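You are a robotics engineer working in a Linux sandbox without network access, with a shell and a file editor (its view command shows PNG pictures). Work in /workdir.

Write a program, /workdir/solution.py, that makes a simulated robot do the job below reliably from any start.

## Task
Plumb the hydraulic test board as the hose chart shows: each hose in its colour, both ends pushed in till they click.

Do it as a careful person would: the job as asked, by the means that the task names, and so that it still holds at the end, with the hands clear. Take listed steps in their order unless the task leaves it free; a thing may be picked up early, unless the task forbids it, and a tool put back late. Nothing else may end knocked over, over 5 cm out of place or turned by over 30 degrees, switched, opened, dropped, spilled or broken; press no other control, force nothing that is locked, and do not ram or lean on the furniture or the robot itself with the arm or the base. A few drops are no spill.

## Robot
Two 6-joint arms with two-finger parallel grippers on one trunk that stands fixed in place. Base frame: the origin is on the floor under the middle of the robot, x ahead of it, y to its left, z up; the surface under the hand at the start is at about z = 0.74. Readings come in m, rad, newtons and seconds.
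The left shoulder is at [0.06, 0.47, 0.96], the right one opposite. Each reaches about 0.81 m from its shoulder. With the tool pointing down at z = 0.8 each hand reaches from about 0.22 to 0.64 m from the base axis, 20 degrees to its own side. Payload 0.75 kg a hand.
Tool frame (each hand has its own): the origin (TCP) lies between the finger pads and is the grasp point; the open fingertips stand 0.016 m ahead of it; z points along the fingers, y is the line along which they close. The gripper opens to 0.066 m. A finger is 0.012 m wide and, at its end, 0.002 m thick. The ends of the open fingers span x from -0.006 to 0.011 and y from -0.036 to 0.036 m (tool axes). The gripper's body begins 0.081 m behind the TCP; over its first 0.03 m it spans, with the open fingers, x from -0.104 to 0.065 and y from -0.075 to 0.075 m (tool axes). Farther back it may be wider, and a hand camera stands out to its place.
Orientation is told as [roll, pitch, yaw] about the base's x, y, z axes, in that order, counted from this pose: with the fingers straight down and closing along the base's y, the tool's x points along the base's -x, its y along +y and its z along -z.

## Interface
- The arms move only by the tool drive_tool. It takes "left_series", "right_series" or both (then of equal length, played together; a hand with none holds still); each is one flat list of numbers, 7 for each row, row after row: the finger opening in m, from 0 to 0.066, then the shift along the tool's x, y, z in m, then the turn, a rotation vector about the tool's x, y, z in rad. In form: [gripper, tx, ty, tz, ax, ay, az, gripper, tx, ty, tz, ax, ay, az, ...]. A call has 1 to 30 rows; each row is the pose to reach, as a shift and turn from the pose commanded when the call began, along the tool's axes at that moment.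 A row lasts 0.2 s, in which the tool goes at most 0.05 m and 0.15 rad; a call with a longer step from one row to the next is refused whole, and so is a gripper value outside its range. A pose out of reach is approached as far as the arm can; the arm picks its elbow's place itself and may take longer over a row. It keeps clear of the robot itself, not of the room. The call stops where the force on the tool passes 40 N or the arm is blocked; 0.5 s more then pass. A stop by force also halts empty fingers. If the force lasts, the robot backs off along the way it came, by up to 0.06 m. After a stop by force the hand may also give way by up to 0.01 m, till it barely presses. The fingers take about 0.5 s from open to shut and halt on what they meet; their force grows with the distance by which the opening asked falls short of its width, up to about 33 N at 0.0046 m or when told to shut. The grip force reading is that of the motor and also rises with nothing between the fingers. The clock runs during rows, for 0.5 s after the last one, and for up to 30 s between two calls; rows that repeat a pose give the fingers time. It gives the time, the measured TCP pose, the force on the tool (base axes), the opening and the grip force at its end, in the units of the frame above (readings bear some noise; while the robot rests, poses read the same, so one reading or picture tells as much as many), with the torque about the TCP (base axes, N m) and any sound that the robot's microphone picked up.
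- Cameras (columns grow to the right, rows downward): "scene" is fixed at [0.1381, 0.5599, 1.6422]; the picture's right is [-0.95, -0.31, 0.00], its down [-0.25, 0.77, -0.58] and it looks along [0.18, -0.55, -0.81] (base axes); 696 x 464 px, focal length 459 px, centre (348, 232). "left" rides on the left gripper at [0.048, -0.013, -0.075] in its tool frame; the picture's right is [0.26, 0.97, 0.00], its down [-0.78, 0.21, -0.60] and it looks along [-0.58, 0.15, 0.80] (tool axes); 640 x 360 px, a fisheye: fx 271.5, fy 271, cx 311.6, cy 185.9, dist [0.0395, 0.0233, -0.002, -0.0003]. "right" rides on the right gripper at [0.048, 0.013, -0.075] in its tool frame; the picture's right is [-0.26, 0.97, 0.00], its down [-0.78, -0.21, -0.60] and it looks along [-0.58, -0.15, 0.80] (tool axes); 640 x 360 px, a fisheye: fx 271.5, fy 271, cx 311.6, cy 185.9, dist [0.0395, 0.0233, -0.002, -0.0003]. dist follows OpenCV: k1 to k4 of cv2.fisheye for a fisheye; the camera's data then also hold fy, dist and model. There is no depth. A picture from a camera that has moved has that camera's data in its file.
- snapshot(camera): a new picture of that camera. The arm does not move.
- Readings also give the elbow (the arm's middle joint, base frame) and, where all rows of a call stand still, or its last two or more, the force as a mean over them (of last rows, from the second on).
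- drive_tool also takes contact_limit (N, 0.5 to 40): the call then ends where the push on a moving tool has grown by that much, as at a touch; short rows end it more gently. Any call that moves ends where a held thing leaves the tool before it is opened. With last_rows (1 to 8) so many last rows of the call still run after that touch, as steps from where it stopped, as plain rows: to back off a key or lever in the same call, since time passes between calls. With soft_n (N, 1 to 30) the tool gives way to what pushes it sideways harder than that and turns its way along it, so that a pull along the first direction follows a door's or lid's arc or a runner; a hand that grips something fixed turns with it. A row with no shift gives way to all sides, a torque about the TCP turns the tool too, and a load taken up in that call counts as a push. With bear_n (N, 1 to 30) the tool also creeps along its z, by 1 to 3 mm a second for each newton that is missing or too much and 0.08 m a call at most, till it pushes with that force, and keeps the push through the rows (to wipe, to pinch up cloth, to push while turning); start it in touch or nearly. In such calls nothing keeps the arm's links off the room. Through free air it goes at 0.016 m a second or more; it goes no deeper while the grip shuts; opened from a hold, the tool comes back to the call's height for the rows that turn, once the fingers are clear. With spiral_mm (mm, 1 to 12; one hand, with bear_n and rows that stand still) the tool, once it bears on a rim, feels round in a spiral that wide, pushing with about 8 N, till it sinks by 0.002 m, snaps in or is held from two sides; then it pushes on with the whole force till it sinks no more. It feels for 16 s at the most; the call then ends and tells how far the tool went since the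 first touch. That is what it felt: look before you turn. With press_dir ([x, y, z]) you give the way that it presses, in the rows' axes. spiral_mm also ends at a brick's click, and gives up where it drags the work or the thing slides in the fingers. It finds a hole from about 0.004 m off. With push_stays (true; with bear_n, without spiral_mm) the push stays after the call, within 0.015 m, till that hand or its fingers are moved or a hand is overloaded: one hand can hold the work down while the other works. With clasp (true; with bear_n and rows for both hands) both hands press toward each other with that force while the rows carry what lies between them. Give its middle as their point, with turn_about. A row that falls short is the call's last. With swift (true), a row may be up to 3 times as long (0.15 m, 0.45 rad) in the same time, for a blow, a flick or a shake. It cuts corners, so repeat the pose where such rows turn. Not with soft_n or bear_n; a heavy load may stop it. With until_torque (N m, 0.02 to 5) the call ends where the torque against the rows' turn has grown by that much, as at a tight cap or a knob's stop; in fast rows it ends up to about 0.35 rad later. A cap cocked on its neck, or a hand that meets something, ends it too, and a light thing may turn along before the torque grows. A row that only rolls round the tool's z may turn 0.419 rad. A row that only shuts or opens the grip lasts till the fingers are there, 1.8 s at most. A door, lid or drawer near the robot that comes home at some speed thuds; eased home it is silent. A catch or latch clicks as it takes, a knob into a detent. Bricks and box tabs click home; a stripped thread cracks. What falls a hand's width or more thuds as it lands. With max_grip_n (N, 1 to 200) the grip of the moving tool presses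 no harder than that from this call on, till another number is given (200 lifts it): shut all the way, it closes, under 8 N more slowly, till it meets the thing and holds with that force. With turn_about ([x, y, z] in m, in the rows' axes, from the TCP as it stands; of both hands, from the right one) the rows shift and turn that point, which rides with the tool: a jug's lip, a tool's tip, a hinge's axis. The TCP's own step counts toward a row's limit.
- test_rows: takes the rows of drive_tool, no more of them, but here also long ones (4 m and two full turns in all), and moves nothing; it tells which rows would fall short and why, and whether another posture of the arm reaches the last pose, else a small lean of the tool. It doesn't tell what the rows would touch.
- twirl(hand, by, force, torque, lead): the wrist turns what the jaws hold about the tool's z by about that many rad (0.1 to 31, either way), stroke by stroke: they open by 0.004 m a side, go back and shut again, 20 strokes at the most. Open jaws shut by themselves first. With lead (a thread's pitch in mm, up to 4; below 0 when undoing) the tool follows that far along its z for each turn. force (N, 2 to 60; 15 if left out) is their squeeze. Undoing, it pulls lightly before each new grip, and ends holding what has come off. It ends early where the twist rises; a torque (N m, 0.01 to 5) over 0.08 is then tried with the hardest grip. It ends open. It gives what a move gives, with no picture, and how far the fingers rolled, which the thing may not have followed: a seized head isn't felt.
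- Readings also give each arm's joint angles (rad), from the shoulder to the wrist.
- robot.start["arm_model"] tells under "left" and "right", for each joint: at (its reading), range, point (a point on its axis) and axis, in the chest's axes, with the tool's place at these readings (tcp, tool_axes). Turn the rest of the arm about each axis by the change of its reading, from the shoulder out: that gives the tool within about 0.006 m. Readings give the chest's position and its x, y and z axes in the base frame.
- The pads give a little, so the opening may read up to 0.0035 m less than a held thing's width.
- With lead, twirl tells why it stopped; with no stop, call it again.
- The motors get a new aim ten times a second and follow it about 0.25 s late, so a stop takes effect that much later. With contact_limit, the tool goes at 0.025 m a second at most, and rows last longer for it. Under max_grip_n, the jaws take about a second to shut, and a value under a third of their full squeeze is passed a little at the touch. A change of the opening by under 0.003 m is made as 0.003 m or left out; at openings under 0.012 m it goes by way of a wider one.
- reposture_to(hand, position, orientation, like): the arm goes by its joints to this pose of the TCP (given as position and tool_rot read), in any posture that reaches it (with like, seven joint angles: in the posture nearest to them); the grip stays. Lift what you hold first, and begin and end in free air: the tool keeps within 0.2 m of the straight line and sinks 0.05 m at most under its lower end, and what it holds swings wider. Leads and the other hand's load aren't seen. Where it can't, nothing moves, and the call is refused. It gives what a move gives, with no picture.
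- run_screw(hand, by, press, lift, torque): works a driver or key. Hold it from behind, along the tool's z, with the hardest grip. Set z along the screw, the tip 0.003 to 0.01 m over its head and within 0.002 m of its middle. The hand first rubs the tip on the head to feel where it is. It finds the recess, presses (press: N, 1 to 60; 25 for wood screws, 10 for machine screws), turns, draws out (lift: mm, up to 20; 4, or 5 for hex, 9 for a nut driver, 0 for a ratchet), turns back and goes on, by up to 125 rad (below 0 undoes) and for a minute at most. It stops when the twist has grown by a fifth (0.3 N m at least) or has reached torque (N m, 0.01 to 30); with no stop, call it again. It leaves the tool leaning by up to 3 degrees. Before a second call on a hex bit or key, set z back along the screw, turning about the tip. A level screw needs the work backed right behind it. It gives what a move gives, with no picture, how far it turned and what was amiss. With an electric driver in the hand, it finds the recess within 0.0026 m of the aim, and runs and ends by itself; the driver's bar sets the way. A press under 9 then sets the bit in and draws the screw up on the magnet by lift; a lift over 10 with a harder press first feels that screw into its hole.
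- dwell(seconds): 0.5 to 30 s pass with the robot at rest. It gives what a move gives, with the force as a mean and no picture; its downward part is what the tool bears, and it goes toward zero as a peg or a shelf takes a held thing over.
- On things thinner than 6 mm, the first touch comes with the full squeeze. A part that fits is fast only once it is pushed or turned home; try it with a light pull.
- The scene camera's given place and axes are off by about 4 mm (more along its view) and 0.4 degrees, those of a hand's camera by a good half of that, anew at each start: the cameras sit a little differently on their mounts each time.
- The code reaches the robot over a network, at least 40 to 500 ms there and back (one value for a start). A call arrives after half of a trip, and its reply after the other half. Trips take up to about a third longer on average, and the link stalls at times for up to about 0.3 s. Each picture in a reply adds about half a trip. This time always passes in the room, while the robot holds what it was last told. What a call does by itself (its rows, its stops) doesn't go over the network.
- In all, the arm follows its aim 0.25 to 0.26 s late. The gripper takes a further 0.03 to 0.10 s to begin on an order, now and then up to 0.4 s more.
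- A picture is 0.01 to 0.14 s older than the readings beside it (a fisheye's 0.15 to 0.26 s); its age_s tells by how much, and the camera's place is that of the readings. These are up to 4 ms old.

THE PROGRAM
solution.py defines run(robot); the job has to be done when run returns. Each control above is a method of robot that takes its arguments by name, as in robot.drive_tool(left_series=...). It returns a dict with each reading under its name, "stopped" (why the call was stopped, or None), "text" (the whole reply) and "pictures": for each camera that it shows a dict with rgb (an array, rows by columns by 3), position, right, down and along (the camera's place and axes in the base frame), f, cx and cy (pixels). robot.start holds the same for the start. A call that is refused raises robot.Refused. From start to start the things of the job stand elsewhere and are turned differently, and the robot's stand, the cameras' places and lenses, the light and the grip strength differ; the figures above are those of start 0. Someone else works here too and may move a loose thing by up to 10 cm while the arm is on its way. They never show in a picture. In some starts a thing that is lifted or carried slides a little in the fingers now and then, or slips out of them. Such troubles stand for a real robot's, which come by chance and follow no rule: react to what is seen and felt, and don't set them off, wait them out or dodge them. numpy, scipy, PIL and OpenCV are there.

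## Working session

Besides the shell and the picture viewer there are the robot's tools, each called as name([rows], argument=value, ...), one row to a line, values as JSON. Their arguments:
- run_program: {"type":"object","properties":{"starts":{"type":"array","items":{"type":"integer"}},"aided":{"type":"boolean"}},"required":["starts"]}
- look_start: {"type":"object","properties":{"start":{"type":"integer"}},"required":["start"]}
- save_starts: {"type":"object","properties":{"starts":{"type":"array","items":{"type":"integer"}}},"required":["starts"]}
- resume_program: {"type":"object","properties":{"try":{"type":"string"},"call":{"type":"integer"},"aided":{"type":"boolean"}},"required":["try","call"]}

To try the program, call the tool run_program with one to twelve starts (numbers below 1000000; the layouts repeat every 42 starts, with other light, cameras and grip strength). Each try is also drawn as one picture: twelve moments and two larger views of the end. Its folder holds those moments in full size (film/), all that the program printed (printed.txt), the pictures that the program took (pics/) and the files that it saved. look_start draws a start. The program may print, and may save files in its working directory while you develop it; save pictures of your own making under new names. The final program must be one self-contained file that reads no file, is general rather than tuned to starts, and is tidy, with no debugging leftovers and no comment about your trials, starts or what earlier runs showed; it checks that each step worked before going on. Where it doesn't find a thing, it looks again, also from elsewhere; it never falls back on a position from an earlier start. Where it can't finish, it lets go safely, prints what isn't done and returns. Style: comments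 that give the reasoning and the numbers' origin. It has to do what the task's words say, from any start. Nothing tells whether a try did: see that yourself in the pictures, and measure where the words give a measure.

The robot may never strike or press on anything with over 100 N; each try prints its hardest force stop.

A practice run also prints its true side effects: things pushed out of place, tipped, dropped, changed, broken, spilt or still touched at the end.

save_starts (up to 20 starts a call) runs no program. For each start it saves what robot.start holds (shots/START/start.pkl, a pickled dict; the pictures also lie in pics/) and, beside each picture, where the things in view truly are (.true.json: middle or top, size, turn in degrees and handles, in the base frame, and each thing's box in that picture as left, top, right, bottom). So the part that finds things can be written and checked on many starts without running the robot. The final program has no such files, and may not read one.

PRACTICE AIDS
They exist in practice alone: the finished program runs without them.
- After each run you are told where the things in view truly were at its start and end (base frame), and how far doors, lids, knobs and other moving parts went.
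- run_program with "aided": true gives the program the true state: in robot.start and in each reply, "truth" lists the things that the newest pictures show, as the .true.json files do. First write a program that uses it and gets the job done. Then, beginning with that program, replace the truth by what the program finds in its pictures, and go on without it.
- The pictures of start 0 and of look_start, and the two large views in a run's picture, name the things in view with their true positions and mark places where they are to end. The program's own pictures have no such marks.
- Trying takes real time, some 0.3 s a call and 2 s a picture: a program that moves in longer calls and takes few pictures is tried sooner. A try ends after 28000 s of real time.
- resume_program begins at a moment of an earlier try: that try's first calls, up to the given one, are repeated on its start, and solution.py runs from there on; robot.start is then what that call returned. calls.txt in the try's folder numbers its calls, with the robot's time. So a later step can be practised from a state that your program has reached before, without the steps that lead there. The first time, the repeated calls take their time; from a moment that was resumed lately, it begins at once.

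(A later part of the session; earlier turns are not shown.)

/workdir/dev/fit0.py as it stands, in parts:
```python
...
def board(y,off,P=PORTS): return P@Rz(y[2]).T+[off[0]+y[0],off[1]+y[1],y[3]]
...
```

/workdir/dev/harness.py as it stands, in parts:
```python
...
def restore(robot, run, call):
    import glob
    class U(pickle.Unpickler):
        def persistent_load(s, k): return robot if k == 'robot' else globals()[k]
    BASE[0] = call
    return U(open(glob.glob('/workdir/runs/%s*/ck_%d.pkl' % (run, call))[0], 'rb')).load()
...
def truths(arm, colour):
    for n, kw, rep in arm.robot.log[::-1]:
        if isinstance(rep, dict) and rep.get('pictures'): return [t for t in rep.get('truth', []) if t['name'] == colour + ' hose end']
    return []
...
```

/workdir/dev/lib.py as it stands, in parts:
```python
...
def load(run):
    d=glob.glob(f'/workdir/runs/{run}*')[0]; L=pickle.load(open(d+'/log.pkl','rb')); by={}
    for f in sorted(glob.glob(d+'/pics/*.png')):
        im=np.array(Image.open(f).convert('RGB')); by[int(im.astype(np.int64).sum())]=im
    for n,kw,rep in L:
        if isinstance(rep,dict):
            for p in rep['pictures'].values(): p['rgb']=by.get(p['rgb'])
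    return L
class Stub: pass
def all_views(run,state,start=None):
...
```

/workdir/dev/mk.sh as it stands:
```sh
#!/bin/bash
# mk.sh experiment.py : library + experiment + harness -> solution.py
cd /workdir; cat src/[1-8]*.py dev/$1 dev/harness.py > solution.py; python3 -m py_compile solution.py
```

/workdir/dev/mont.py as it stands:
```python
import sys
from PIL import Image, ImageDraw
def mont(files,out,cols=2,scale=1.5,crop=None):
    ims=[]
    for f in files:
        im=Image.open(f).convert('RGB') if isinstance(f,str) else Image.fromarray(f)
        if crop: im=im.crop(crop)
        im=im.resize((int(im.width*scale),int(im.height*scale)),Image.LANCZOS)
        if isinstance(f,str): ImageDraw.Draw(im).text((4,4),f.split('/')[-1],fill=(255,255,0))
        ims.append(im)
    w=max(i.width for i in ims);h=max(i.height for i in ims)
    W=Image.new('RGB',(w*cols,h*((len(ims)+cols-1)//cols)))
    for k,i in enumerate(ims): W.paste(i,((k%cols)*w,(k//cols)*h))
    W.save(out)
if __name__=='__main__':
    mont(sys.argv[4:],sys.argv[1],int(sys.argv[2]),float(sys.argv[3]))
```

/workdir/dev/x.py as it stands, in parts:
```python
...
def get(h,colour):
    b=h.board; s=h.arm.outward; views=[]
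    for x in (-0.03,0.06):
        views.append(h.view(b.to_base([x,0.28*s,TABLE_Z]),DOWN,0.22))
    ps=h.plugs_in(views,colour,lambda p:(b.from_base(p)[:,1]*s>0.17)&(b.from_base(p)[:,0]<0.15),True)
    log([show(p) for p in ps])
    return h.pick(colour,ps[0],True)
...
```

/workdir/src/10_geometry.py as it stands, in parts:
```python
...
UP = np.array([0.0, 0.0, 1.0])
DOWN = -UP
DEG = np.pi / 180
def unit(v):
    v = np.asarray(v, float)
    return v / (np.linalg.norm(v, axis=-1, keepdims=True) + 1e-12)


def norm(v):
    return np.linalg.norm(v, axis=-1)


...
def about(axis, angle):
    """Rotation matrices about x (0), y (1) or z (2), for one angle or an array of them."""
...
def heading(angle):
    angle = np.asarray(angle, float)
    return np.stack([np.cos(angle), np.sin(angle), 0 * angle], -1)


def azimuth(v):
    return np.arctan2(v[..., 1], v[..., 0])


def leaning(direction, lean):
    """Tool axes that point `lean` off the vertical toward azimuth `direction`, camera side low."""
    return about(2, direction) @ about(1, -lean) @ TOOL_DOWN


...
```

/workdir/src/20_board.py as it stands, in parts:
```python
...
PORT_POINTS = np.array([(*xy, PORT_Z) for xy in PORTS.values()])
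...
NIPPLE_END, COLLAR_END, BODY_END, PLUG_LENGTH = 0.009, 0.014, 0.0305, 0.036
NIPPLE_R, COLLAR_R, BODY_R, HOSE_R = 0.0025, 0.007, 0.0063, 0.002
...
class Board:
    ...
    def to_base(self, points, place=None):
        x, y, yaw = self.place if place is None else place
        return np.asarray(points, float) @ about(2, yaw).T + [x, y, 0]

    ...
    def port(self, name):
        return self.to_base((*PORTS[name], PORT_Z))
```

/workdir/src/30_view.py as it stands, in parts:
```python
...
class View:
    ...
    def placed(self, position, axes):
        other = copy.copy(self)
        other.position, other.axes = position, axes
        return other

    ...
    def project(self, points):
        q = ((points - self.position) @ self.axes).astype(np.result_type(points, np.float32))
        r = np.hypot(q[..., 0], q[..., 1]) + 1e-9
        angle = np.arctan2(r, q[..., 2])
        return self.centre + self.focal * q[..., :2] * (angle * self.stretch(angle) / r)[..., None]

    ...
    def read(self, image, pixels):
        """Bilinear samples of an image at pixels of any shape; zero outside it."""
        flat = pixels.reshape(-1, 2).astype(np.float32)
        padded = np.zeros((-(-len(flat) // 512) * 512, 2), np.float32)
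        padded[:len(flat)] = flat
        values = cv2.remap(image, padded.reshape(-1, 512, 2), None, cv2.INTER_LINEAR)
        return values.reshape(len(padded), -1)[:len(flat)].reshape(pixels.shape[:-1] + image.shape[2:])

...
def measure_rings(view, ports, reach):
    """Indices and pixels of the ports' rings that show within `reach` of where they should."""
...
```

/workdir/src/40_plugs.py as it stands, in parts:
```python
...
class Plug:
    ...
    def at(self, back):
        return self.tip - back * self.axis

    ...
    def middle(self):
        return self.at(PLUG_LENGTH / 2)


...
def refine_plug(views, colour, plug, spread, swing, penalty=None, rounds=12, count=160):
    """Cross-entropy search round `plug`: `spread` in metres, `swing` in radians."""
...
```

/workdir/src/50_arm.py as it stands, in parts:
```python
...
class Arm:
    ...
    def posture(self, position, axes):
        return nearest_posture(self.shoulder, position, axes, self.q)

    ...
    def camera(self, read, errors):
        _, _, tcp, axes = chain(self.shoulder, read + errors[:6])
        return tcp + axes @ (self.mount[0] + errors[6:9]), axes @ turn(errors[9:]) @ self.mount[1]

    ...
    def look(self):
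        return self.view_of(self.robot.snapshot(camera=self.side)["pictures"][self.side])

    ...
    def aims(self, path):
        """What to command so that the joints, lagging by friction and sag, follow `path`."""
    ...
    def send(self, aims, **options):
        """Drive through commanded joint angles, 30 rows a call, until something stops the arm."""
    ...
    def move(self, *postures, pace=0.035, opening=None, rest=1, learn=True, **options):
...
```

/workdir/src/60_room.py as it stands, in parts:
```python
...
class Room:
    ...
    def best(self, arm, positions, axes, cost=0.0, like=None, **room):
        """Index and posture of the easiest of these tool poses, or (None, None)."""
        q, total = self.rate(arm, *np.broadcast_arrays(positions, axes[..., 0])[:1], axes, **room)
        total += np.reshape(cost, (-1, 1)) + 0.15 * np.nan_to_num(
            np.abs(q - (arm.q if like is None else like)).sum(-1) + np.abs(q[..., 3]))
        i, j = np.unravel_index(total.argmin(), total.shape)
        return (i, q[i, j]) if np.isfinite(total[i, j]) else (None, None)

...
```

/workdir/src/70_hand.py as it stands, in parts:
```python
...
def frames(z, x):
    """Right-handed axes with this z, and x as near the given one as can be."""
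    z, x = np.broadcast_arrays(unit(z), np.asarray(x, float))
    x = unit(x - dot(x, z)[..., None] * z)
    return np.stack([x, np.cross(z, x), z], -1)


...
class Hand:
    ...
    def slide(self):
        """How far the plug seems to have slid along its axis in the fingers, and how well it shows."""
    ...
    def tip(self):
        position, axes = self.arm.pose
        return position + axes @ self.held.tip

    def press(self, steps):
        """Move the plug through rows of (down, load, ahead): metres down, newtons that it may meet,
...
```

run_program(starts=[0,4,5], aided=true)

```text
start 0: the program ran to its end; ended at 103 s after 45 calls; force stops 0; side effects: hose red a is still touched; picture: runs/022_start0/film.png
truly, at the start (base frame, m): red hose middle [0.396, 0.22, 0.743]; red hose end middle [0.249, 0.219, 0.746], turned -89.0 degrees; red hose end middle [0.542, 0.225, 0.746], turned -89.0 degrees; blue hose middle [0.411, -0.287, 0.743]; blue hose end middle [0.265, -0.282, 0.746], turned -91.0 degrees; blue hose end middle [0.558, -0.289, 0.746], turned -91.0 degrees; yellow hose middle [0.399, 0.265, 0.743]; yellow hose end middle [0.253, 0.259, 0.746], turned -89.0 degrees; yellow hose end middle [0.546, 0.267, 0.746], turned -88.0 degrees; yellow hose middle [0.416, -0.337, 0.743]; yellow hose end middle [0.27, -0.341, 0.746], turned -89.0 degrees; yellow hose end middle [0.562, -0.337, 0.746], turned -89.0 degrees; green hose middle [0.461, 0.29, 0.743]; green hose end middle [0.315, 0.306, 0.746], turned -96.0 degrees; green hose end middle [0.606, 0.278, 0.746], turned -96.0 degrees; green hose middle [0.379, -0.196, 0.743]
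truly, at the end (base frame, m): red hose middle [0.386, 0.152, 0.836]; red hose end middle [0.299, 0.147, 0.822], turned 170.0 degrees; blue hose middle [0.411, -0.287, 0.743]; blue hose end middle [0.265, -0.282, 0.746], turned -91.0 degrees; blue hose end middle [0.558, -0.289, 0.746], turned -91.0 degrees; yellow hose middle [0.399, 0.265, 0.743]; yellow hose end middle [0.546, 0.267, 0.746], turned -88.0 degrees; yellow hose middle [0.416, -0.337, 0.743]; yellow hose end middle [0.27, -0.341, 0.746], turned -89.0 degrees; yellow hose end middle [0.562, -0.337, 0.746], turned -89.0 degrees; green hose middle [0.461, 0.29, 0.743]; green hose end middle [0.315, 0.306, 0.746], turned -96.0 degrees; green hose end middle [0.606, 0.278, 0.746], turned -96.0 degrees; green hose middle [0.379, -0.196, 0.743]; green hose end middle [0.233, -0.199, 0.746], turned -89.0 degrees; green hose end middle [0.525, -0.192, 0.746], turned -89.0 degrees

start 4: the program ran to its end; ended at 88 s after 45 calls; force stops 0; side effects: hose red a is still touched; hose yellow is still touched; picture: runs/022_start4/film.png
truly, at the start (base frame, m): red hose middle [0.54, 0.279, 0.744]; red hose end middle [0.396, 0.275, 0.746], turned -95.0 degrees; red hose end middle [0.677, 0.324, 0.746], turned -108.0 degrees; blue hose middle [0.533, -0.204, 0.743]; blue hose end middle [0.39, -0.234, 0.746], turned -77.0 degrees; blue hose end middle [0.677, -0.177, 0.746], turned -82.0 degrees; yellow hose middle [0.435, 0.275, 0.745]; yellow hose end middle [0.289, 0.282, 0.746], turned -91.0 degrees; yellow hose end middle [0.579, 0.252, 0.746], turned -99.0 degrees; yellow hose middle [0.49, -0.255, 0.743]; yellow hose end middle [0.346, -0.279, 0.746], turned -81.0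 degrees; yellow hose end middle [0.635, -0.233, 0.746], turned -81.0 degrees; green hose middle [0.589, 0.355, 0.743]; green hose end middle [0.443, 0.364, 0.746], turned -93.0 degrees; green hose end middle [0.735, 0.349, 0.746], turned -93.0 degrees; green hose middle [0.43, -0.185, 0.743]
truly, at the end (base frame, m): red hose middle [0.499, 0.165, 0.823]; red hose end middle [0.436, 0.101, 0.824], turned -175.0 degrees; red hose end middle [0.563, 0.268, 0.75], turned 111.0 degrees; blue hose middle [0.533, -0.204, 0.743]; blue hose end middle [0.39, -0.234, 0.746], turned -77.0 degrees; yellow hose middle [0.473, 0.141, 0.817]; yellow hose end middle [0.438, 0.187, 0.787], turned 33.0 degrees; yellow hose end middle [0.517, 0.224, 0.788], turned 17.0 degrees; yellow hose middle [0.49, -0.255, 0.743]; yellow hose end middle [0.346, -0.279, 0.746], turned -81.0 degrees; yellow hose end middle [0.635, -0.233, 0.746], turned -81.0 degrees; green hose middle [0.589, 0.355, 0.743]; green hose end middle [0.443, 0.364, 0.746], turned -93.0 degrees; green hose end middle [0.735, 0.349, 0.746], turned -93.0 degrees; green hose middle [0.43, -0.185, 0.743]; green hose end middle [0.29, -0.228, 0.746], turned -75.0 degrees

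start 5: the program ran to its end; ended at 90 s after 45 calls; force stops 0; side effects: hose blue a is still touched; picture: runs/022_start5/film.png
truly, at the start (base frame, m): red hose middle [0.41, 0.272, 0.743]; red hose end middle [0.264, 0.274, 0.746], turned -90.0 degrees; red hose end middle [0.556, 0.274, 0.746], turned -90.0 degrees; blue hose middle [0.477, -0.221, 0.743]; blue hose end middle [0.331, -0.211, 0.746], turned -93.0 degrees; blue hose end middle [0.623, -0.226, 0.746], turned -93.0 degrees; yellow hose middle [0.38, 0.312, 0.743]; yellow hose end middle [0.233, 0.312, 0.746], turned -91.0 degrees; yellow hose end middle [0.526, 0.308, 0.746], turned -91.0 degrees; yellow hose middle [0.432, -0.268, 0.743]; yellow hose end middle [0.286, -0.264, 0.746], turned -92.0 degrees; yellow hose end middle [0.578, -0.275, 0.746], turned -92.0 degrees; green hose middle [0.519, 0.377, 0.743]; green hose end middle [0.373, 0.392, 0.746], turned -97.0 degrees; green hose end middle [0.665, 0.37, 0.746], turned -93.0 degrees; green hose middle [0.394, -0.152, 0.743]
truly, at the end (base frame, m): red hose middle [0.41, 0.272, 0.743]; red hose end middle [0.264, 0.274, 0.746], turned -90.0 degrees; red hose end middle [0.556, 0.274, 0.746], turned -90.0 degrees; blue hose middle [0.382, -0.059, 0.828]; blue hose end middle [0.302, -0.033, 0.82], turned 69.0 degrees; blue hose end middle [0.439, -0.148, 0.75], turned 171.0 degrees; yellow hose middle [0.38, 0.312, 0.743]; yellow hose end middle [0.233, 0.312, 0.746], turned -91.0 degrees; yellow hose end middle [0.526, 0.308, 0.746], turned -91.0 degrees; yellow hose middle [0.432, -0.268, 0.743]; yellow hose end middle [0.286, -0.264, 0.746], turned -92.0 degrees; yellow hose end middle [0.578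, -0.275, 0.746], turned -92.0 degrees; green hose middle [0.519, 0.377, 0.743]; green hose end middle [0.373, 0.392, 0.746], turned -97.0 degrees; green hose end middle [0.665, 0.37, 0.746], turned -93.0 degrees; green hose middle [0.394, -0.15, 0.743]
```

```bash
cd /workdir; for k in 0 4 5; do tail -n 11 runs/022_start$k/log.txt | cut -c1-250; done; python3 dev/mont.py v/a.png 2 1.3 $(for k in 0 4 5; do ls runs/022_start$k/pics/*.png | tail -2; done)
```

```text
27 70s [0.42 0.44 0.69 0.47 0.64 0.64 0.59 0.72 0.65 0.28 0.39 0.43 0.62 0.52]
27 70s checkpoint 27
31 74s ['mid [0.2467 0.2218 0.7463] az -178 dip 0 s 0.61', 'mid [0.2657 0.2249 0.7464] az 19 dip -0 s 0.30']
35 83s close look mid [0.246  0.2208 0.7439] az -179 dip 0 s 0.74 [true [ 3.  -1.8  2.1] dip 0]
37 87s above mid [0.2458 0.2208 0.7441] az -179 dip 0 s 0.75 now 0.76 [0.024 0.908 0.    0.    0.   ] 0.0240
40 92s picked mid [0.2457 0.2208 0.7442] az -180 dip -0 s 0.75 [true [ 3.3 -1.8  1.8] dip 0] miss [-0.5  0.2  0.8] theta 52.7 back 24.3 n 1.1 y -0.1 w 0.0122
41 92s    slide 0.1 score 0.52 [true [ 3.8 -2.8  1.9] dip -2]
45 102s    slide -0.0 score 0.46 [true [ 4.3 -1.5  1.1] dip 88]
45 102s P az -130 q [-0.51  0.62  1.92 -1.03  1.15  2.48] rings [('P', (-2.0), (-0.4)), ('T', (-1.9), (-0.6)), ('boom base', (-1.7), (-1.3))]
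45 102s checkpoint 45
45 102s real 188 cpu 4
27 63s [0.48 0.37 0.35 0.46 0.49 0.41 0.48 0.51 0.5  0.54 0.56 0.57]
27 63s checkpoint 27
31 66s ['mid [0.3906 0.2776 0.7468] az 175 dip 1 s 0.65', 'mid [0.4038 0.2767 0.7464] az -1 dip 0 s 0.40', 'mid [0.4431 0.2751 0.7453] az -2 dip -0 s 0.38', 'mid [0.4172 0.2799 0.7455] az 128 dip -0 s 0.28']
35 72s close look mid [0.3902 0.2781 0.7453] az 175 dip -1 s 0.73 [true [ 5.8 -3.1  0.7] dip 0]
37 74s above mid [0.3905 0.2782 0.7454] az 175 dip -1 s 0.76 now 0.74 [0.024 0.908 0.    0.    0.   ] 0.0240
40 78s picked mid [0.3906 0.2782 0.7453] az 175 dip -0 s 0.77 [true [ 5.4 -3.2  0.7] dip 0] miss [-0.8 -0.4  0.7] theta 51.5 back 24.8 n 0.7 y -0.6 w 0.0122
41 78s    slide 0.1 score 0.61 [true [ 5.9 -3.2  1.4] dip 0]
45 88s    slide -0.2 score 0.46 [true [ 5.7 -1.9  0.2] dip 89]
45 88s boom base az -55 q [-0.7   0.54  2.07  0.54 -0.4  -0.34] rings [('4', (-0.8), (0.3)), ('tank', (0.4), (0.6)), ('boom base', (-0.1), (0.1)), ('boom rod', (0.1), (-0.1)), ('stick base', (-0.7), (-0.1))]
45 88s checkpoint 45
45 88s real 190 cpu 4
27 64s [0.19 0.43 0.2  0.16 0.22 0.32 0.33 0.26 0.44 0.43 0.66 0.71 0.46 0.41]
27 64s checkpoint 27
31 68s ['mid [ 0.3348 -0.2096  0.7466] az 177 dip 2 s 0.74', 'mid [ 0.3479 -0.2106  0.7463] az -4 dip 1 s 0.39']
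35 74s close look mid [ 0.3342 -0.2099  0.7445] az 177 dip 2 s 0.70 [true [-3.2 -1.1  1.5] dip 0]
37 76s above mid [ 0.3342 -0.2104  0.7444] az 177 dip 2 s 0.74 now 0.82 [0.024 0.908 0.    0.    0.   ] 0.0240
40 80s picked mid [ 0.3343 -0.2105  0.7443] az 177 dip 2 s 0.78 [true [-3.3 -0.5  1.7] dip 0] miss [-0.4  0.2 -0.9] theta 52.5 back 24.0 n -0.7 y 0.2 w 0.0120
41 80s    slide 0.1 score 0.69 [true [-3.3 -0.4  2.2] dip 0]
45 90s    slide 0.1 score 0.52 [true [-1.8 -3.   0.4] dip 89]
45 90s 5 az 130 q [ 0.72  0.78  1.56  1.08  1.12 -2.21] rings [('3', (-0.7), (0.3)), ('4', (-0.1), (0.1)), ('5', (0.3), (0.1)), ('stick base', (0.8), (-0.5))]
45 90s checkpoint 45
45 90s real 178 cpu 4
```

View /workdir/v/a.png

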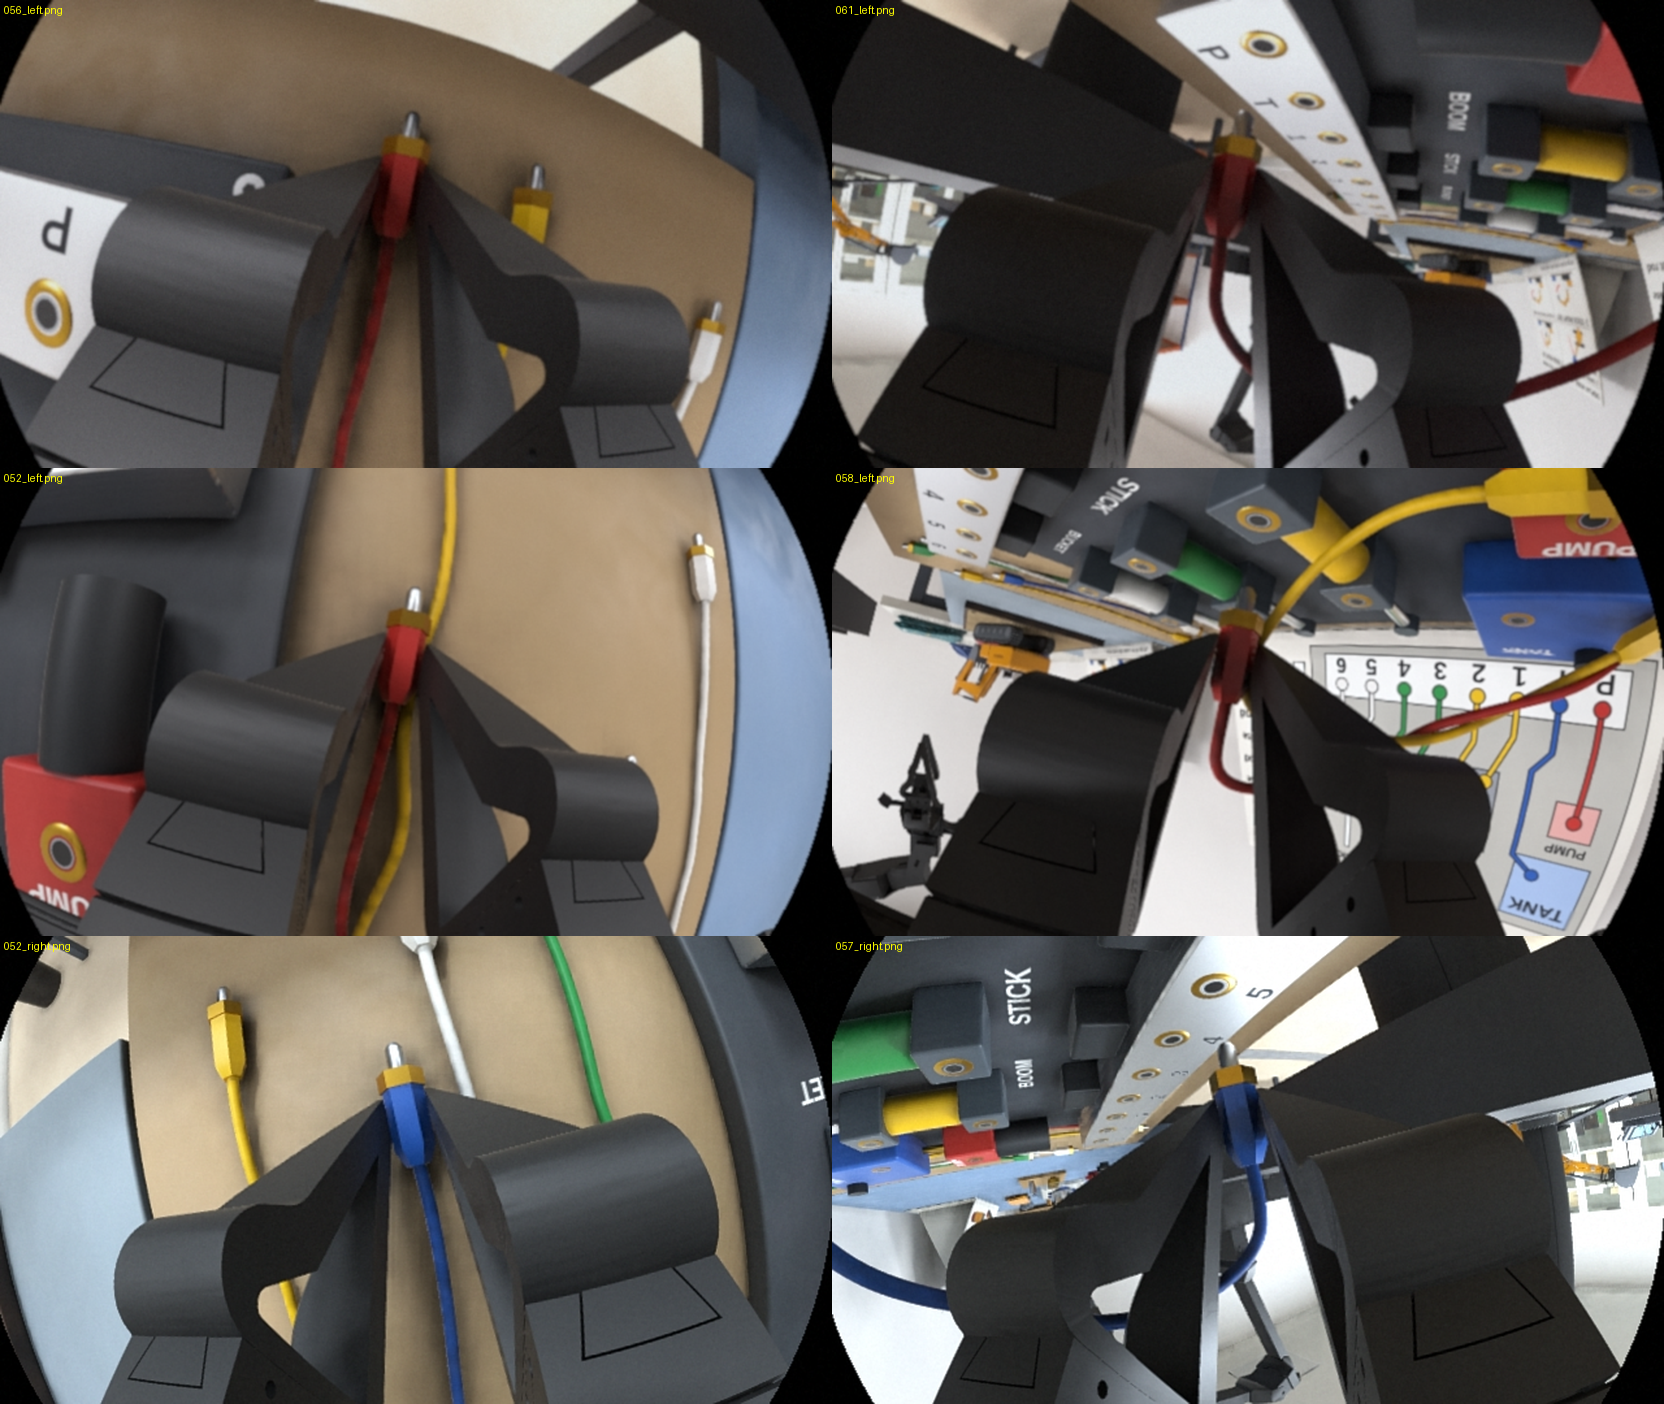

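```bash
cd /workdir; cat > dev/x7.py <<'EOF'
def run(robot):
    Q=open('/workdir/dev/queue.txt').read().strip().split('\n'); open('/workdir/dev/queue.txt','w').write('\n'.join(Q[1:]))
    st,du,dv,plan=Q[0].split(); h,name,R=restore(robot,'022_start'+st,45); arm=h.arm; port=h.board.port(name); u=unit(R[:,2]*[1,1,0]); v=np.cross(UP,u)
    target=port+(float(du)*u+float(dv)*v)/1000; out=[Q[0]]
    def note(tag):
        d=(h.tip()-port)*1000; snap='snap' in arm.reply['text']; sl,sc,_=h.slide(); t=[t for t in truths(arm,h.colour) if norm(np.array(t['centre'])-port)<0.05]
        out.append('   %-6s %s tip %.1f %.1f %.1f slide %.1f F %s %s %s w%.4f'%(tag,'SNAP' if snap else '',d@u,d@v,d[2],sl*1000,arm.force,t and (t[0]['centre'],t[0]['tilt']),arm.reply['stopped'] or '',arm.width)); return snap
    arm.move(arm.posture(target+0.004*UP-R@h.held.tip,R),pace=0.008); note('hover')
    z=h.tip()[2]-port[2]; h.press([(z,0,0),(z+0.003,1,0),(z+0.005,3,0),(z+0.005,4,0)]); note('probe')
    def jab(F): return [(0.001,F/3-4,0),(0.002,2*F/3-4,0),(0.003,F-4,0),(0.004,F-4,0),(0.002,F/2-4,0),(0,0,0),(0,0,0)]
    def sweep(F,A): return [(0.001,F/2-4,0),(0.002,F-4,0)]+[(0.003,F-4,a/1000) for a in A]+[(0.002,F/2-4,A[-1]/1000),(0,0,A[-1]/1000),(0,0,A[-1]/1000)]
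    for p in plan.split(','):
        F=float(p[1:])
        h.press({'j':jab(F),'s':sweep(F,[-1,-2,-3,-3,-1.5,0,1.5,3,3,1.5,0]),'i':sweep(F,[-1,-2,-3,-3]),'o':sweep(F,[1,2,3,3])}[p[0]])
        if note(p): break
    open('/workdir/dev/trials.txt','a').write('\n'.join(out)+'\n')
EOF
dev/mk.sh x7.py; rm -f dev/trials.txt; cat > dev/queue.txt <<'EOF'
5 0 0 j22,j28,s22
5 2 0 j22,s22,s26
5 -2 0 j22,s22,s26
5 3.5 0 j22,s22,s26
EOF
```

```text
(no output)
```

resume_program(try="runs/022_start5", call=45, aided=true)

```text
start 5: the program ran to its end; ended at 96 s after 6 calls; force stops 0; side effects: hose blue a is still touched; picture: runs/023_start5/film.png
truly, at the start (base frame, m): red hose middle [0.41, 0.272, 0.743]; red hose end middle [0.264, 0.274, 0.746], turned -90.0 degrees; red hose end middle [0.556, 0.274, 0.746], turned -90.0 degrees; blue hose middle [0.477, -0.221, 0.743]; blue hose end middle [0.331, -0.211, 0.746], turned -93.0 degrees; blue hose end middle [0.623, -0.226, 0.746], turned -93.0 degrees; yellow hose middle [0.38, 0.312, 0.743]; yellow hose end middle [0.233, 0.312, 0.746], turned -91.0 degrees; yellow hose end middle [0.526, 0.308, 0.746], turned -91.0 degrees; yellow hose middle [0.432, -0.268, 0.743]; yellow hose end middle [0.286, -0.264, 0.746], turned -92.0 degrees; yellow hose end middle [0.578, -0.275, 0.746], turned -92.0 degrees; green hose middle [0.519, 0.377, 0.743]; green hose end middle [0.373, 0.392, 0.746], turned -97.0 degrees; green hose end middle [0.665, 0.37, 0.746], turned -93.0 degrees; green hose middle [0.394, -0.152, 0.743]
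truly, at the end (base frame, m): red hose middle [0.41, 0.272, 0.743]; red hose end middle [0.264, 0.274, 0.746], turned -90.0 degrees; red hose end middle [0.556, 0.274, 0.746], turned -90.0 degrees; blue hose middle [0.382, -0.055, 0.814]; blue hose end middle [0.3, -0.031, 0.789], turned 69.0 degrees; blue hose end middle [0.439, -0.148, 0.75], turned 171.0 degrees; yellow hose middle [0.38, 0.312, 0.743]; yellow hose end middle [0.233, 0.312, 0.746], turned -91.0 degrees; yellow hose end middle [0.526, 0.308, 0.746], turned -91.0 degrees; yellow hose middle [0.432, -0.268, 0.743]; yellow hose end middle [0.286, -0.264, 0.746], turned -92.0 degrees; yellow hose end middle [0.578, -0.275, 0.746], turned -92.0 degrees; green hose middle [0.519, 0.377, 0.743]; green hose end middle [0.373, 0.392, 0.746], turned -97.0 degrees; green hose end middle [0.665, 0.37, 0.746], turned -93.0 degrees; green hose middle [0.394, -0.15, 0.743]
```

resume_program(try="runs/022_start5", call=45, aided=true)

```text
start 5: the program ran to its end; ended at 96 s after 6 calls; force stops 0; side effects: hose blue a is still touched; picture: runs/024_start5/film.png
truly, at the start (base frame, m): red hose middle [0.41, 0.272, 0.743]; red hose end middle [0.264, 0.274, 0.746], turned -90.0 degrees; red hose end middle [0.556, 0.274, 0.746], turned -90.0 degrees; blue hose middle [0.477, -0.221, 0.743]; blue hose end middle [0.331, -0.211, 0.746], turned -93.0 degrees; blue hose end middle [0.623, -0.226, 0.746], turned -93.0 degrees; yellow hose middle [0.38, 0.312, 0.743]; yellow hose end middle [0.233, 0.312, 0.746], turned -91.0 degrees; yellow hose end middle [0.526, 0.308, 0.746], turned -91.0 degrees; yellow hose middle [0.432, -0.268, 0.743]; yellow hose end middle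 [0.286, -0.264, 0.746], turned -92.0 degrees; yellow hose end middle [0.578, -0.275, 0.746], turned -92.0 degrees; green hose middle [0.519, 0.377, 0.743]; green hose end middle [0.373, 0.392, 0.746], turned -97.0 degrees; green hose end middle [0.665, 0.37, 0.746], turned -93.0 degrees; green hose middle [0.394, -0.152, 0.743]
truly, at the end (base frame, m): red hose middle [0.41, 0.272, 0.743]; red hose end middle [0.264, 0.274, 0.746], turned -90.0 degrees; red hose end middle [0.556, 0.274, 0.746], turned -90.0 degrees; blue hose middle [0.382, -0.055, 0.814]; blue hose end middle [0.3, -0.031, 0.789], turned 68.0 degrees; blue hose end middle [0.439, -0.148, 0.75], turned 171.0 degrees; yellow hose middle [0.38, 0.312, 0.743]; yellow hose end middle [0.233, 0.312, 0.746], turned -91.0 degrees; yellow hose end middle [0.526, 0.308, 0.746], turned -91.0 degrees; yellow hose middle [0.432, -0.268, 0.743]; yellow hose end middle [0.286, -0.264, 0.746], turned -92.0 degrees; yellow hose end middle [0.578, -0.275, 0.746], turned -92.0 degrees; green hose middle [0.519, 0.377, 0.743]; green hose end middle [0.373, 0.392, 0.746], turned -97.0 degrees; green hose end middle [0.665, 0.37, 0.746], turned -93.0 degrees; green hose middle [0.394, -0.15, 0.743]
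```

resume_program(try="runs/022_start5", call=45, aided=true)

```text
start 5: the program ran to its end; ended at 105 s after 10 calls; force stops 0; side effects: hose blue a is still touched; picture: runs/025_start5/film.png
truly, at the start (base frame, m): red hose middle [0.41, 0.272, 0.743]; red hose end middle [0.264, 0.274, 0.746], turned -90.0 degrees; red hose end middle [0.556, 0.274, 0.746], turned -90.0 degrees; blue hose middle [0.477, -0.221, 0.743]; blue hose end middle [0.331, -0.211, 0.746], turned -93.0 degrees; blue hose end middle [0.623, -0.226, 0.746], turned -93.0 degrees; yellow hose middle [0.38, 0.312, 0.743]; yellow hose end middle [0.233, 0.312, 0.746], turned -91.0 degrees; yellow hose end middle [0.526, 0.308, 0.746], turned -91.0 degrees; yellow hose middle [0.432, -0.268, 0.743]; yellow hose end middle [0.286, -0.264, 0.746], turned -92.0 degrees; yellow hose end middle [0.578, -0.275, 0.746], turned -92.0 degrees; green hose middle [0.519, 0.377, 0.743]; green hose end middle [0.373, 0.392, 0.746], turned -97.0 degrees; green hose end middle [0.665, 0.37, 0.746], turned -93.0 degrees; green hose middle [0.394, -0.152, 0.743]
truly, at the end (base frame, m): red hose middle [0.41, 0.272, 0.743]; red hose end middle [0.264, 0.274, 0.746], turned -90.0 degrees; red hose end middle [0.556, 0.274, 0.746], turned -90.0 degrees; blue hose middle [0.362, -0.046, 0.801]; blue hose end middle [0.3, -0.037, 0.798], turned 57.0 degrees; blue hose end middle [0.438, -0.147, 0.75], turned -169.0 degrees; yellow hose middle [0.38, 0.312, 0.743]; yellow hose end middle [0.233, 0.312, 0.746], turned -91.0 degrees; yellow hose end middle [0.526, 0.308, 0.746], turned -91.0 degrees; yellow hose middle [0.432, -0.268, 0.743]; yellow hose end middle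 [0.286, -0.264, 0.746], turned -92.0 degrees; yellow hose end middle [0.578, -0.275, 0.746], turned -92.0 degrees; green hose middle [0.519, 0.377, 0.743]; green hose end middle [0.373, 0.392, 0.746], turned -97.0 degrees; green hose end middle [0.665, 0.37, 0.746], turned -93.0 degrees; green hose middle [0.394, -0.15, 0.743]
```

resume_program(try="runs/022_start5", call=45, aided=true)

```text
start 5: the program ran to its end; ended at 96 s after 6 calls; force stops 0; side effects: hose blue a is still touched; picture: runs/026_start5/film.png
truly, at the start (base frame, m): red hose middle [0.41, 0.272, 0.743]; red hose end middle [0.264, 0.274, 0.746], turned -90.0 degrees; red hose end middle [0.556, 0.274, 0.746], turned -90.0 degrees; blue hose middle [0.477, -0.221, 0.743]; blue hose end middle [0.331, -0.211, 0.746], turned -93.0 degrees; blue hose end middle [0.623, -0.226, 0.746], turned -93.0 degrees; yellow hose middle [0.38, 0.312, 0.743]; yellow hose end middle [0.233, 0.312, 0.746], turned -91.0 degrees; yellow hose end middle [0.526, 0.308, 0.746], turned -91.0 degrees; yellow hose middle [0.432, -0.268, 0.743]; yellow hose end middle [0.286, -0.264, 0.746], turned -92.0 degrees; yellow hose end middle [0.578, -0.275, 0.746], turned -92.0 degrees; green hose middle [0.519, 0.377, 0.743]; green hose end middle [0.373, 0.392, 0.746], turned -97.0 degrees; green hose end middle [0.665, 0.37, 0.746], turned -93.0 degrees; green hose middle [0.394, -0.152, 0.743]
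truly, at the end (base frame, m): red hose middle [0.41, 0.272, 0.743]; red hose end middle [0.264, 0.274, 0.746], turned -90.0 degrees; red hose end middle [0.556, 0.274, 0.746], turned -90.0 degrees; blue hose middle [0.381, -0.055, 0.814]; blue hose end middle [0.3, -0.031, 0.789], turned 69.0 degrees; blue hose end middle [0.439, -0.148, 0.75], turned 171.0 degrees; yellow hose middle [0.38, 0.312, 0.743]; yellow hose end middle [0.233, 0.312, 0.746], turned -91.0 degrees; yellow hose end middle [0.526, 0.308, 0.746], turned -91.0 degrees; yellow hose middle [0.432, -0.268, 0.743]; yellow hose end middle [0.286, -0.264, 0.746], turned -92.0 degrees; yellow hose end middle [0.578, -0.275, 0.746], turned -92.0 degrees; green hose middle [0.519, 0.377, 0.743]; green hose end middle [0.373, 0.392, 0.746], turned -97.0 degrees; green hose end middle [0.665, 0.37, 0.746], turned -93.0 degrees; green hose middle [0.394, -0.15, 0.743]
```

```bash
cd /workdir; cat dev/trials.txt
```

```text
5 0 0 j22,j28,s22
   hover   tip -0.5 1.5 1.9 slide -0.1 F [-0.5 -1.9  4. ] ([0.301, -0.034, 0.801], 1)  w0.0120
   probe   tip 1.5 0.1 -3.1 slide -0.2 F [-9.  -9.5  9.6] ([0.301, -0.031, 0.796], 3)  w0.0120
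   j22    SNAP tip 1.9 0.9 -10.2 slide 0.1 F [ 12.9  15.2 -13.6] ([0.3, -0.031, 0.789], 1)  w0.0120
5 2 0 j22,s22,s26
   hover   tip 1.0 1.0 2.6 slide -0.1 F [ 1.  -0.8  4.6] ([0.3, -0.032, 0.801], 1)  w0.0120
   probe   tip 2.4 0.3 -2.7 slide -0.1 F [-6.9 -8.7 11.2] ([0.3, -0.031, 0.796], 0)  w0.0120
   j22    SNAP tip 2.4 0.8 -10.3 slide 0.0 F [ 14.4  15.5 -13.2] ([0.3, -0.031, 0.789], 0)  w0.0120
5 -2 0 j22,s22,s26
   hover   tip -2.4 2.5 2.4 slide -0.1 F [-1.7 -2.4  4.8] ([0.302, -0.036, 0.801], 1)  w0.0120
   probe   tip -1.7 -0.7 -0.4 slide 0.1 F [-11.4 -11.8  14.1] ([0.304, -0.033, 0.798], 1)  w0.0120
   j22     tip 0.5 1.5 -4.5 slide -4.3 F [ 8.5  9.2 -4.5] ([0.301, -0.034, 0.798], 11)  w0.0120
   s22     tip -4.9 4.3 -11.5 slide -9.3 F [10.4  9.2 -8.1] ([0.301, -0.038, 0.796], 41)  w0.0120
   s26     tip -3.2 5.1 -9.8 slide -10.4 F [ 8.9  9.4 -9.1] ([0.3, -0.037, 0.798], 55)  w0.0120
5 3.5 0 j22,s22,s26
   hover   tip 3.0 1.8 1.5 slide -0.1 F [-1.7 -3.1  4.8] ([0.299, -0.031, 0.8], 1)  w0.0120
   probe   tip 3.1 0.3 -2.9 slide -0.1 F [-8.3 -9.8 10.3] ([0.3, -0.03, 0.796], 2)  w0.0120
   j22    SNAP tip 3.0 0.7 -10.2 slide 0.0 F [ 14.6  15.2 -13.9] ([0.3, -0.031, 0.789], 2)  w0.0120
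```

```bash
cd /workdir; cat >> dev/lib.py <<'EOF'
class _U(pickle.Unpickler):
    def persistent_load(s,k): return Stub() if k=='robot' else globals()[k]
def ck(run,call): return _U(open(glob.glob(f'/workdir/runs/{run}*/ck_{call}.pkl')[0],'rb')).load()
def log(*a): pass
def show(p): return 'mid %s az %.1f dip %.1f s %.2f'%(p.middle.round(4),azimuth(p.axis)/DEG,-np.arcsin(p.axis[2])/DEG,p.score)
def overlay(v,plug,scale=7,half=48):
    c=v.project(plug.middle).astype(int); x0,y0=c-half
    M=np.array([[scale,0,-x0*scale+scale/2],[0,scale,-y0*scale+scale/2]],float)
    im=cv2.warpAffine(v.rgb,M,(2*half*scale,2*half*scale),flags=cv2.INTER_CUBIC); im=(255*(im/255.)**0.7).astype(np.uint8)
    F=frames(plug.axis,UP+[1e-3,0,0])
    for s,r in ((0,0.0003),(0.002,NIPPLE_R),(NIPPLE_END,COLLAR_R),(COLLAR_END,COLLAR_R),(COLLAR_END,BODY_R),(BODY_END,BODY_R),(PLUG_LENGTH,0.003)):
        for a in np.arange(6)*60*DEG+30*DEG+plug.roll:
            p=v.project(plug.at(s)+r*(np.cos(a)*F[:,0]+np.sin(a)*F[:,1]))@M[:,:2].T+M[:,2]; cv2.circle(im,tuple(p.astype(int)),2,(0,255,255) if np.cos(a)>-0.1 else (255,0,255),-1)
    return im
EOF
cat > dev/t5.py <<'EOF'
from lib import *
import re
D=[]
for run in sorted(glob.glob('/workdir/runs/02[02]_*')):
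    run=run.split('/')[-1]; hands=ck(run,27); V={v.call:v for v in all_views(run,dict(e=[h.arm.errors for h in hands]))}
    for l in open(f'/workdir/runs/{run}/log.txt'):
        m=re.match(r'(\d+) \d+s picked mid \[(.*?)\] az (\S+) dip (\S+) .*true \[(.*?)\] dip (\S+)\]',l)
        if not m: continue
        c=int(m[1]); vs=[V[k] for k in sorted(V) if k<c][-4:]; az,dip=float(m[3])*DEG,float(m[4])*DEG; ax=np.cos(dip)*heading(az)+np.sin(dip)*DOWN
        mid=np.array(m[2].split(),float); true=mid+np.array(m[5].split(),float)/1000
        for v in vs: v.arm.robot=None
        D.append(dict(run=run,colour='red' if vs[0].arm.side=='left' else 'blue',views=vs,plug=Plug(mid+0.018*ax,ax),true=true,dip=int(m[6])))
pickle.dump(D,open('/workdir/v/picks.pkl','wb'))
ims=[]
for d in D:
    p=d['plug']; vs=d['views']; s=''
    for sub in ([0,1],[0,1,2,3],[0],[1],[2],[3]):
        f=refine_plug([vs[k] for k in sub],d['colour'],p,0.002,0.05,rounds=20); s+=' %5.1f/%3.0f'%((d['true'][2]-f.middle[2])*1000,-np.arcsin(f.axis[2])/DEG-d['dip'])
    print(d['run'],d['dip'],s)
d=D[-1]; f=refine_plug(d['views'],d['colour'],d['plug'],0.002,0.05,rounds=20); ims=[overlay(v,f,5) for v in d['views']]
d=D[0]; f=refine_plug(d['views'],d['colour'],d['plug'],0.002,0.05,rounds=20); ims+=[overlay(v,f,5) for v in d['views']]
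mont(ims,'/workdir/v/a.png',4,1)
EOF
cd dev; python3 t5.py
```

```text
020_start0 0    1.9/ -0   1.3/ -0  -0.8/  2  -1.7/  1  -4.1/  0  -0.9/ -0
020_start0 0    1.3/ -0   1.5/ -0  -1.2/  2   0.5/ -2  -0.2/  1   0.8/  0
020_start0 0    1.5/  1   1.6/  0   0.3/  3   2.2/ -1   0.3/  1  -0.2/  0
020_start0 0    2.3/ -0   1.9/ -0  -2.7/ -2  -0.8/  2  -2.5/  3  -2.3/ -3
020_start1 0    1.9/ -0   2.1/  1   4.3/ -2   6.4/  1   2.0/  0   3.2/ -2
020_start2 0    0.1/ -1   0.3/ -0  -1.2/  1  -0.0/  0  -3.0/  1  -1.5/  0
020_start2 0    0.2/ -2   0.2/ -2  -3.4/ -2  -1.4/ -4  -2.4/ -3  -1.9/ -5
020_start2 0    2.8/  2   2.5/  3  -5.1/ -0   0.0/ -1  -2.9/  2  -1.9/  0
020_start3 0    2.5/ -0   2.4/ -1   6.7/ -3   6.5/ -1   3.9/ -1   2.3/ -3
020_start4 0    0.1/ -1   0.2/  0  -0.5/  2  -2.0/  3  -1.2/  2  -0.7/  1
020_start4 41    0.1/ -2  -0.8/ -1   4.0/ -4   0.9/ -7  -4.4/ -2  -3.2/ -1
020_start4 25   -0.4/ -1  -1.0/ -2   0.4/ -4  -0.3/ -3  -2.7/ -3  -2.1/ -3
020_start4 22    0.6/  1   0.1/ -0   3.8/ -5  -1.7/ -0  -2.2/  1  -2.5/ -1
020_start4 29   -0.3/ -1  -1.0/ -1   1.3/ -4  -0.6/ -5  -3.5/ -2  -2.0/ -2
020_start4 18   -0.2/  0  -0.6/  1  -0.1/ -4  -1.5/  1  -2.7/  1  -2.0/  2
020_start5 0    1.3/  3   1.3/  2   6.9/ -1   5.2/  1   1.8/  1   1.4/ -0
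020_start5 19   -1.1/  3  -1.0/  3   5.9/-11   0.0/  3  -3.5/  2  -1.3/ -1
022_start0 0    2.6/  1   2.0/  0  -0.9/  5  -2.4/ -1  -2.8/  4  -1.4/ -2
022_start4 0    0.6/ -1   0.6/ -0  -0.7/  1  -1.9/  3  -0.9/  3  -0.4/  2
022_start5 0    2.1/  4   2.0/  2   5.0/  1   6.2/  1   2.5/  1   1.8/ -0
```

View /workdir/v/a.png

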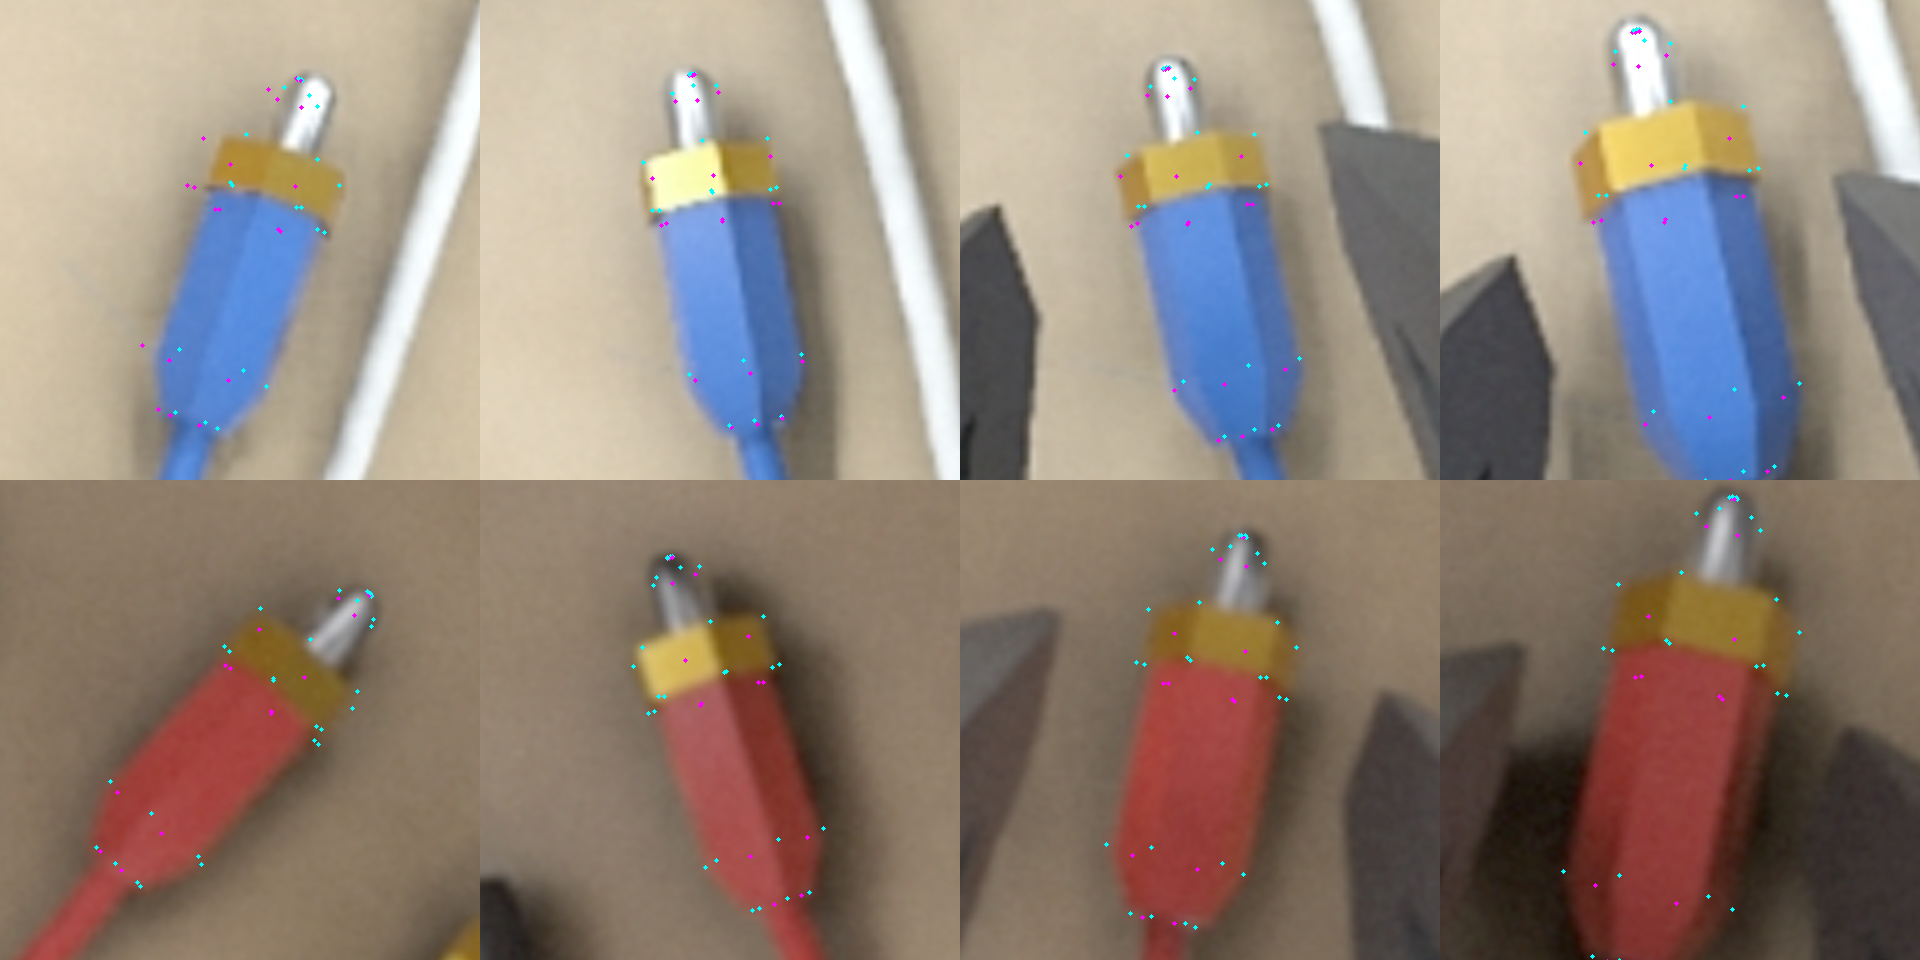

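```bash
cd /workdir; cat > dev/x8.py <<'EOF'
def run(robot):
    k=int(os.getcwd().split('start')[-1]); hands=restore(robot,'022_start%d'%k,27); h=hands[k%2]; a=h.arm; b=h.board; s=a.outward
    q0=h.room.best(a,b.to_base([[0.03,s*0.02,0.87]]),(leaning(-s*70*DEG,10*DEG)@about(2,s*70*DEG))[None])[1]; log(q0)
    ports=b.to_base(PORT_POINTS); ref=None
    def meas(tag):
        nonlocal ref
        v=a.look(); i,px=measure_rings(v,ports,0.004); res=px-v.project(ports[i])
        J=np.stack([(v.placed(*a.camera(v.angles+1e-5*e,a.errors)).project(ports[i])-v.project(ports[i])).ravel()/1e-5 for e in np.eye(6)],1)
        log(tag,len(i),'mean px',res.mean(0).round(2),'along joint',((res.ravel()@J)/(J*J).sum(0)*1000).round(1),'read',((a.q-q0)*1000).round(1),a.robot.log[-1][2]['pictures'][a.side].get('age_s'))
    a.move(q0); meas('first'); meas('again'); meas('again')
    for j in range(6):
        for sg in (1,-1):
            q=q0.copy(); q[j]+=sg*(0.25 if j>2 else -0.06*(1 if j==1 else -1)); 
            path=np.r_[np.linspace(a.q,q,4)[1:],q[None],np.linspace(q,q0,4)[1:],q0[None]]; a.send(a.aims(path)); meas('j%d %+d'%(j,np.sign(q0[j]-q[j])))
            if j in (0,4): meas('   again')
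EOF
dev/mk.sh x8.py
```

```text
(no output)
```

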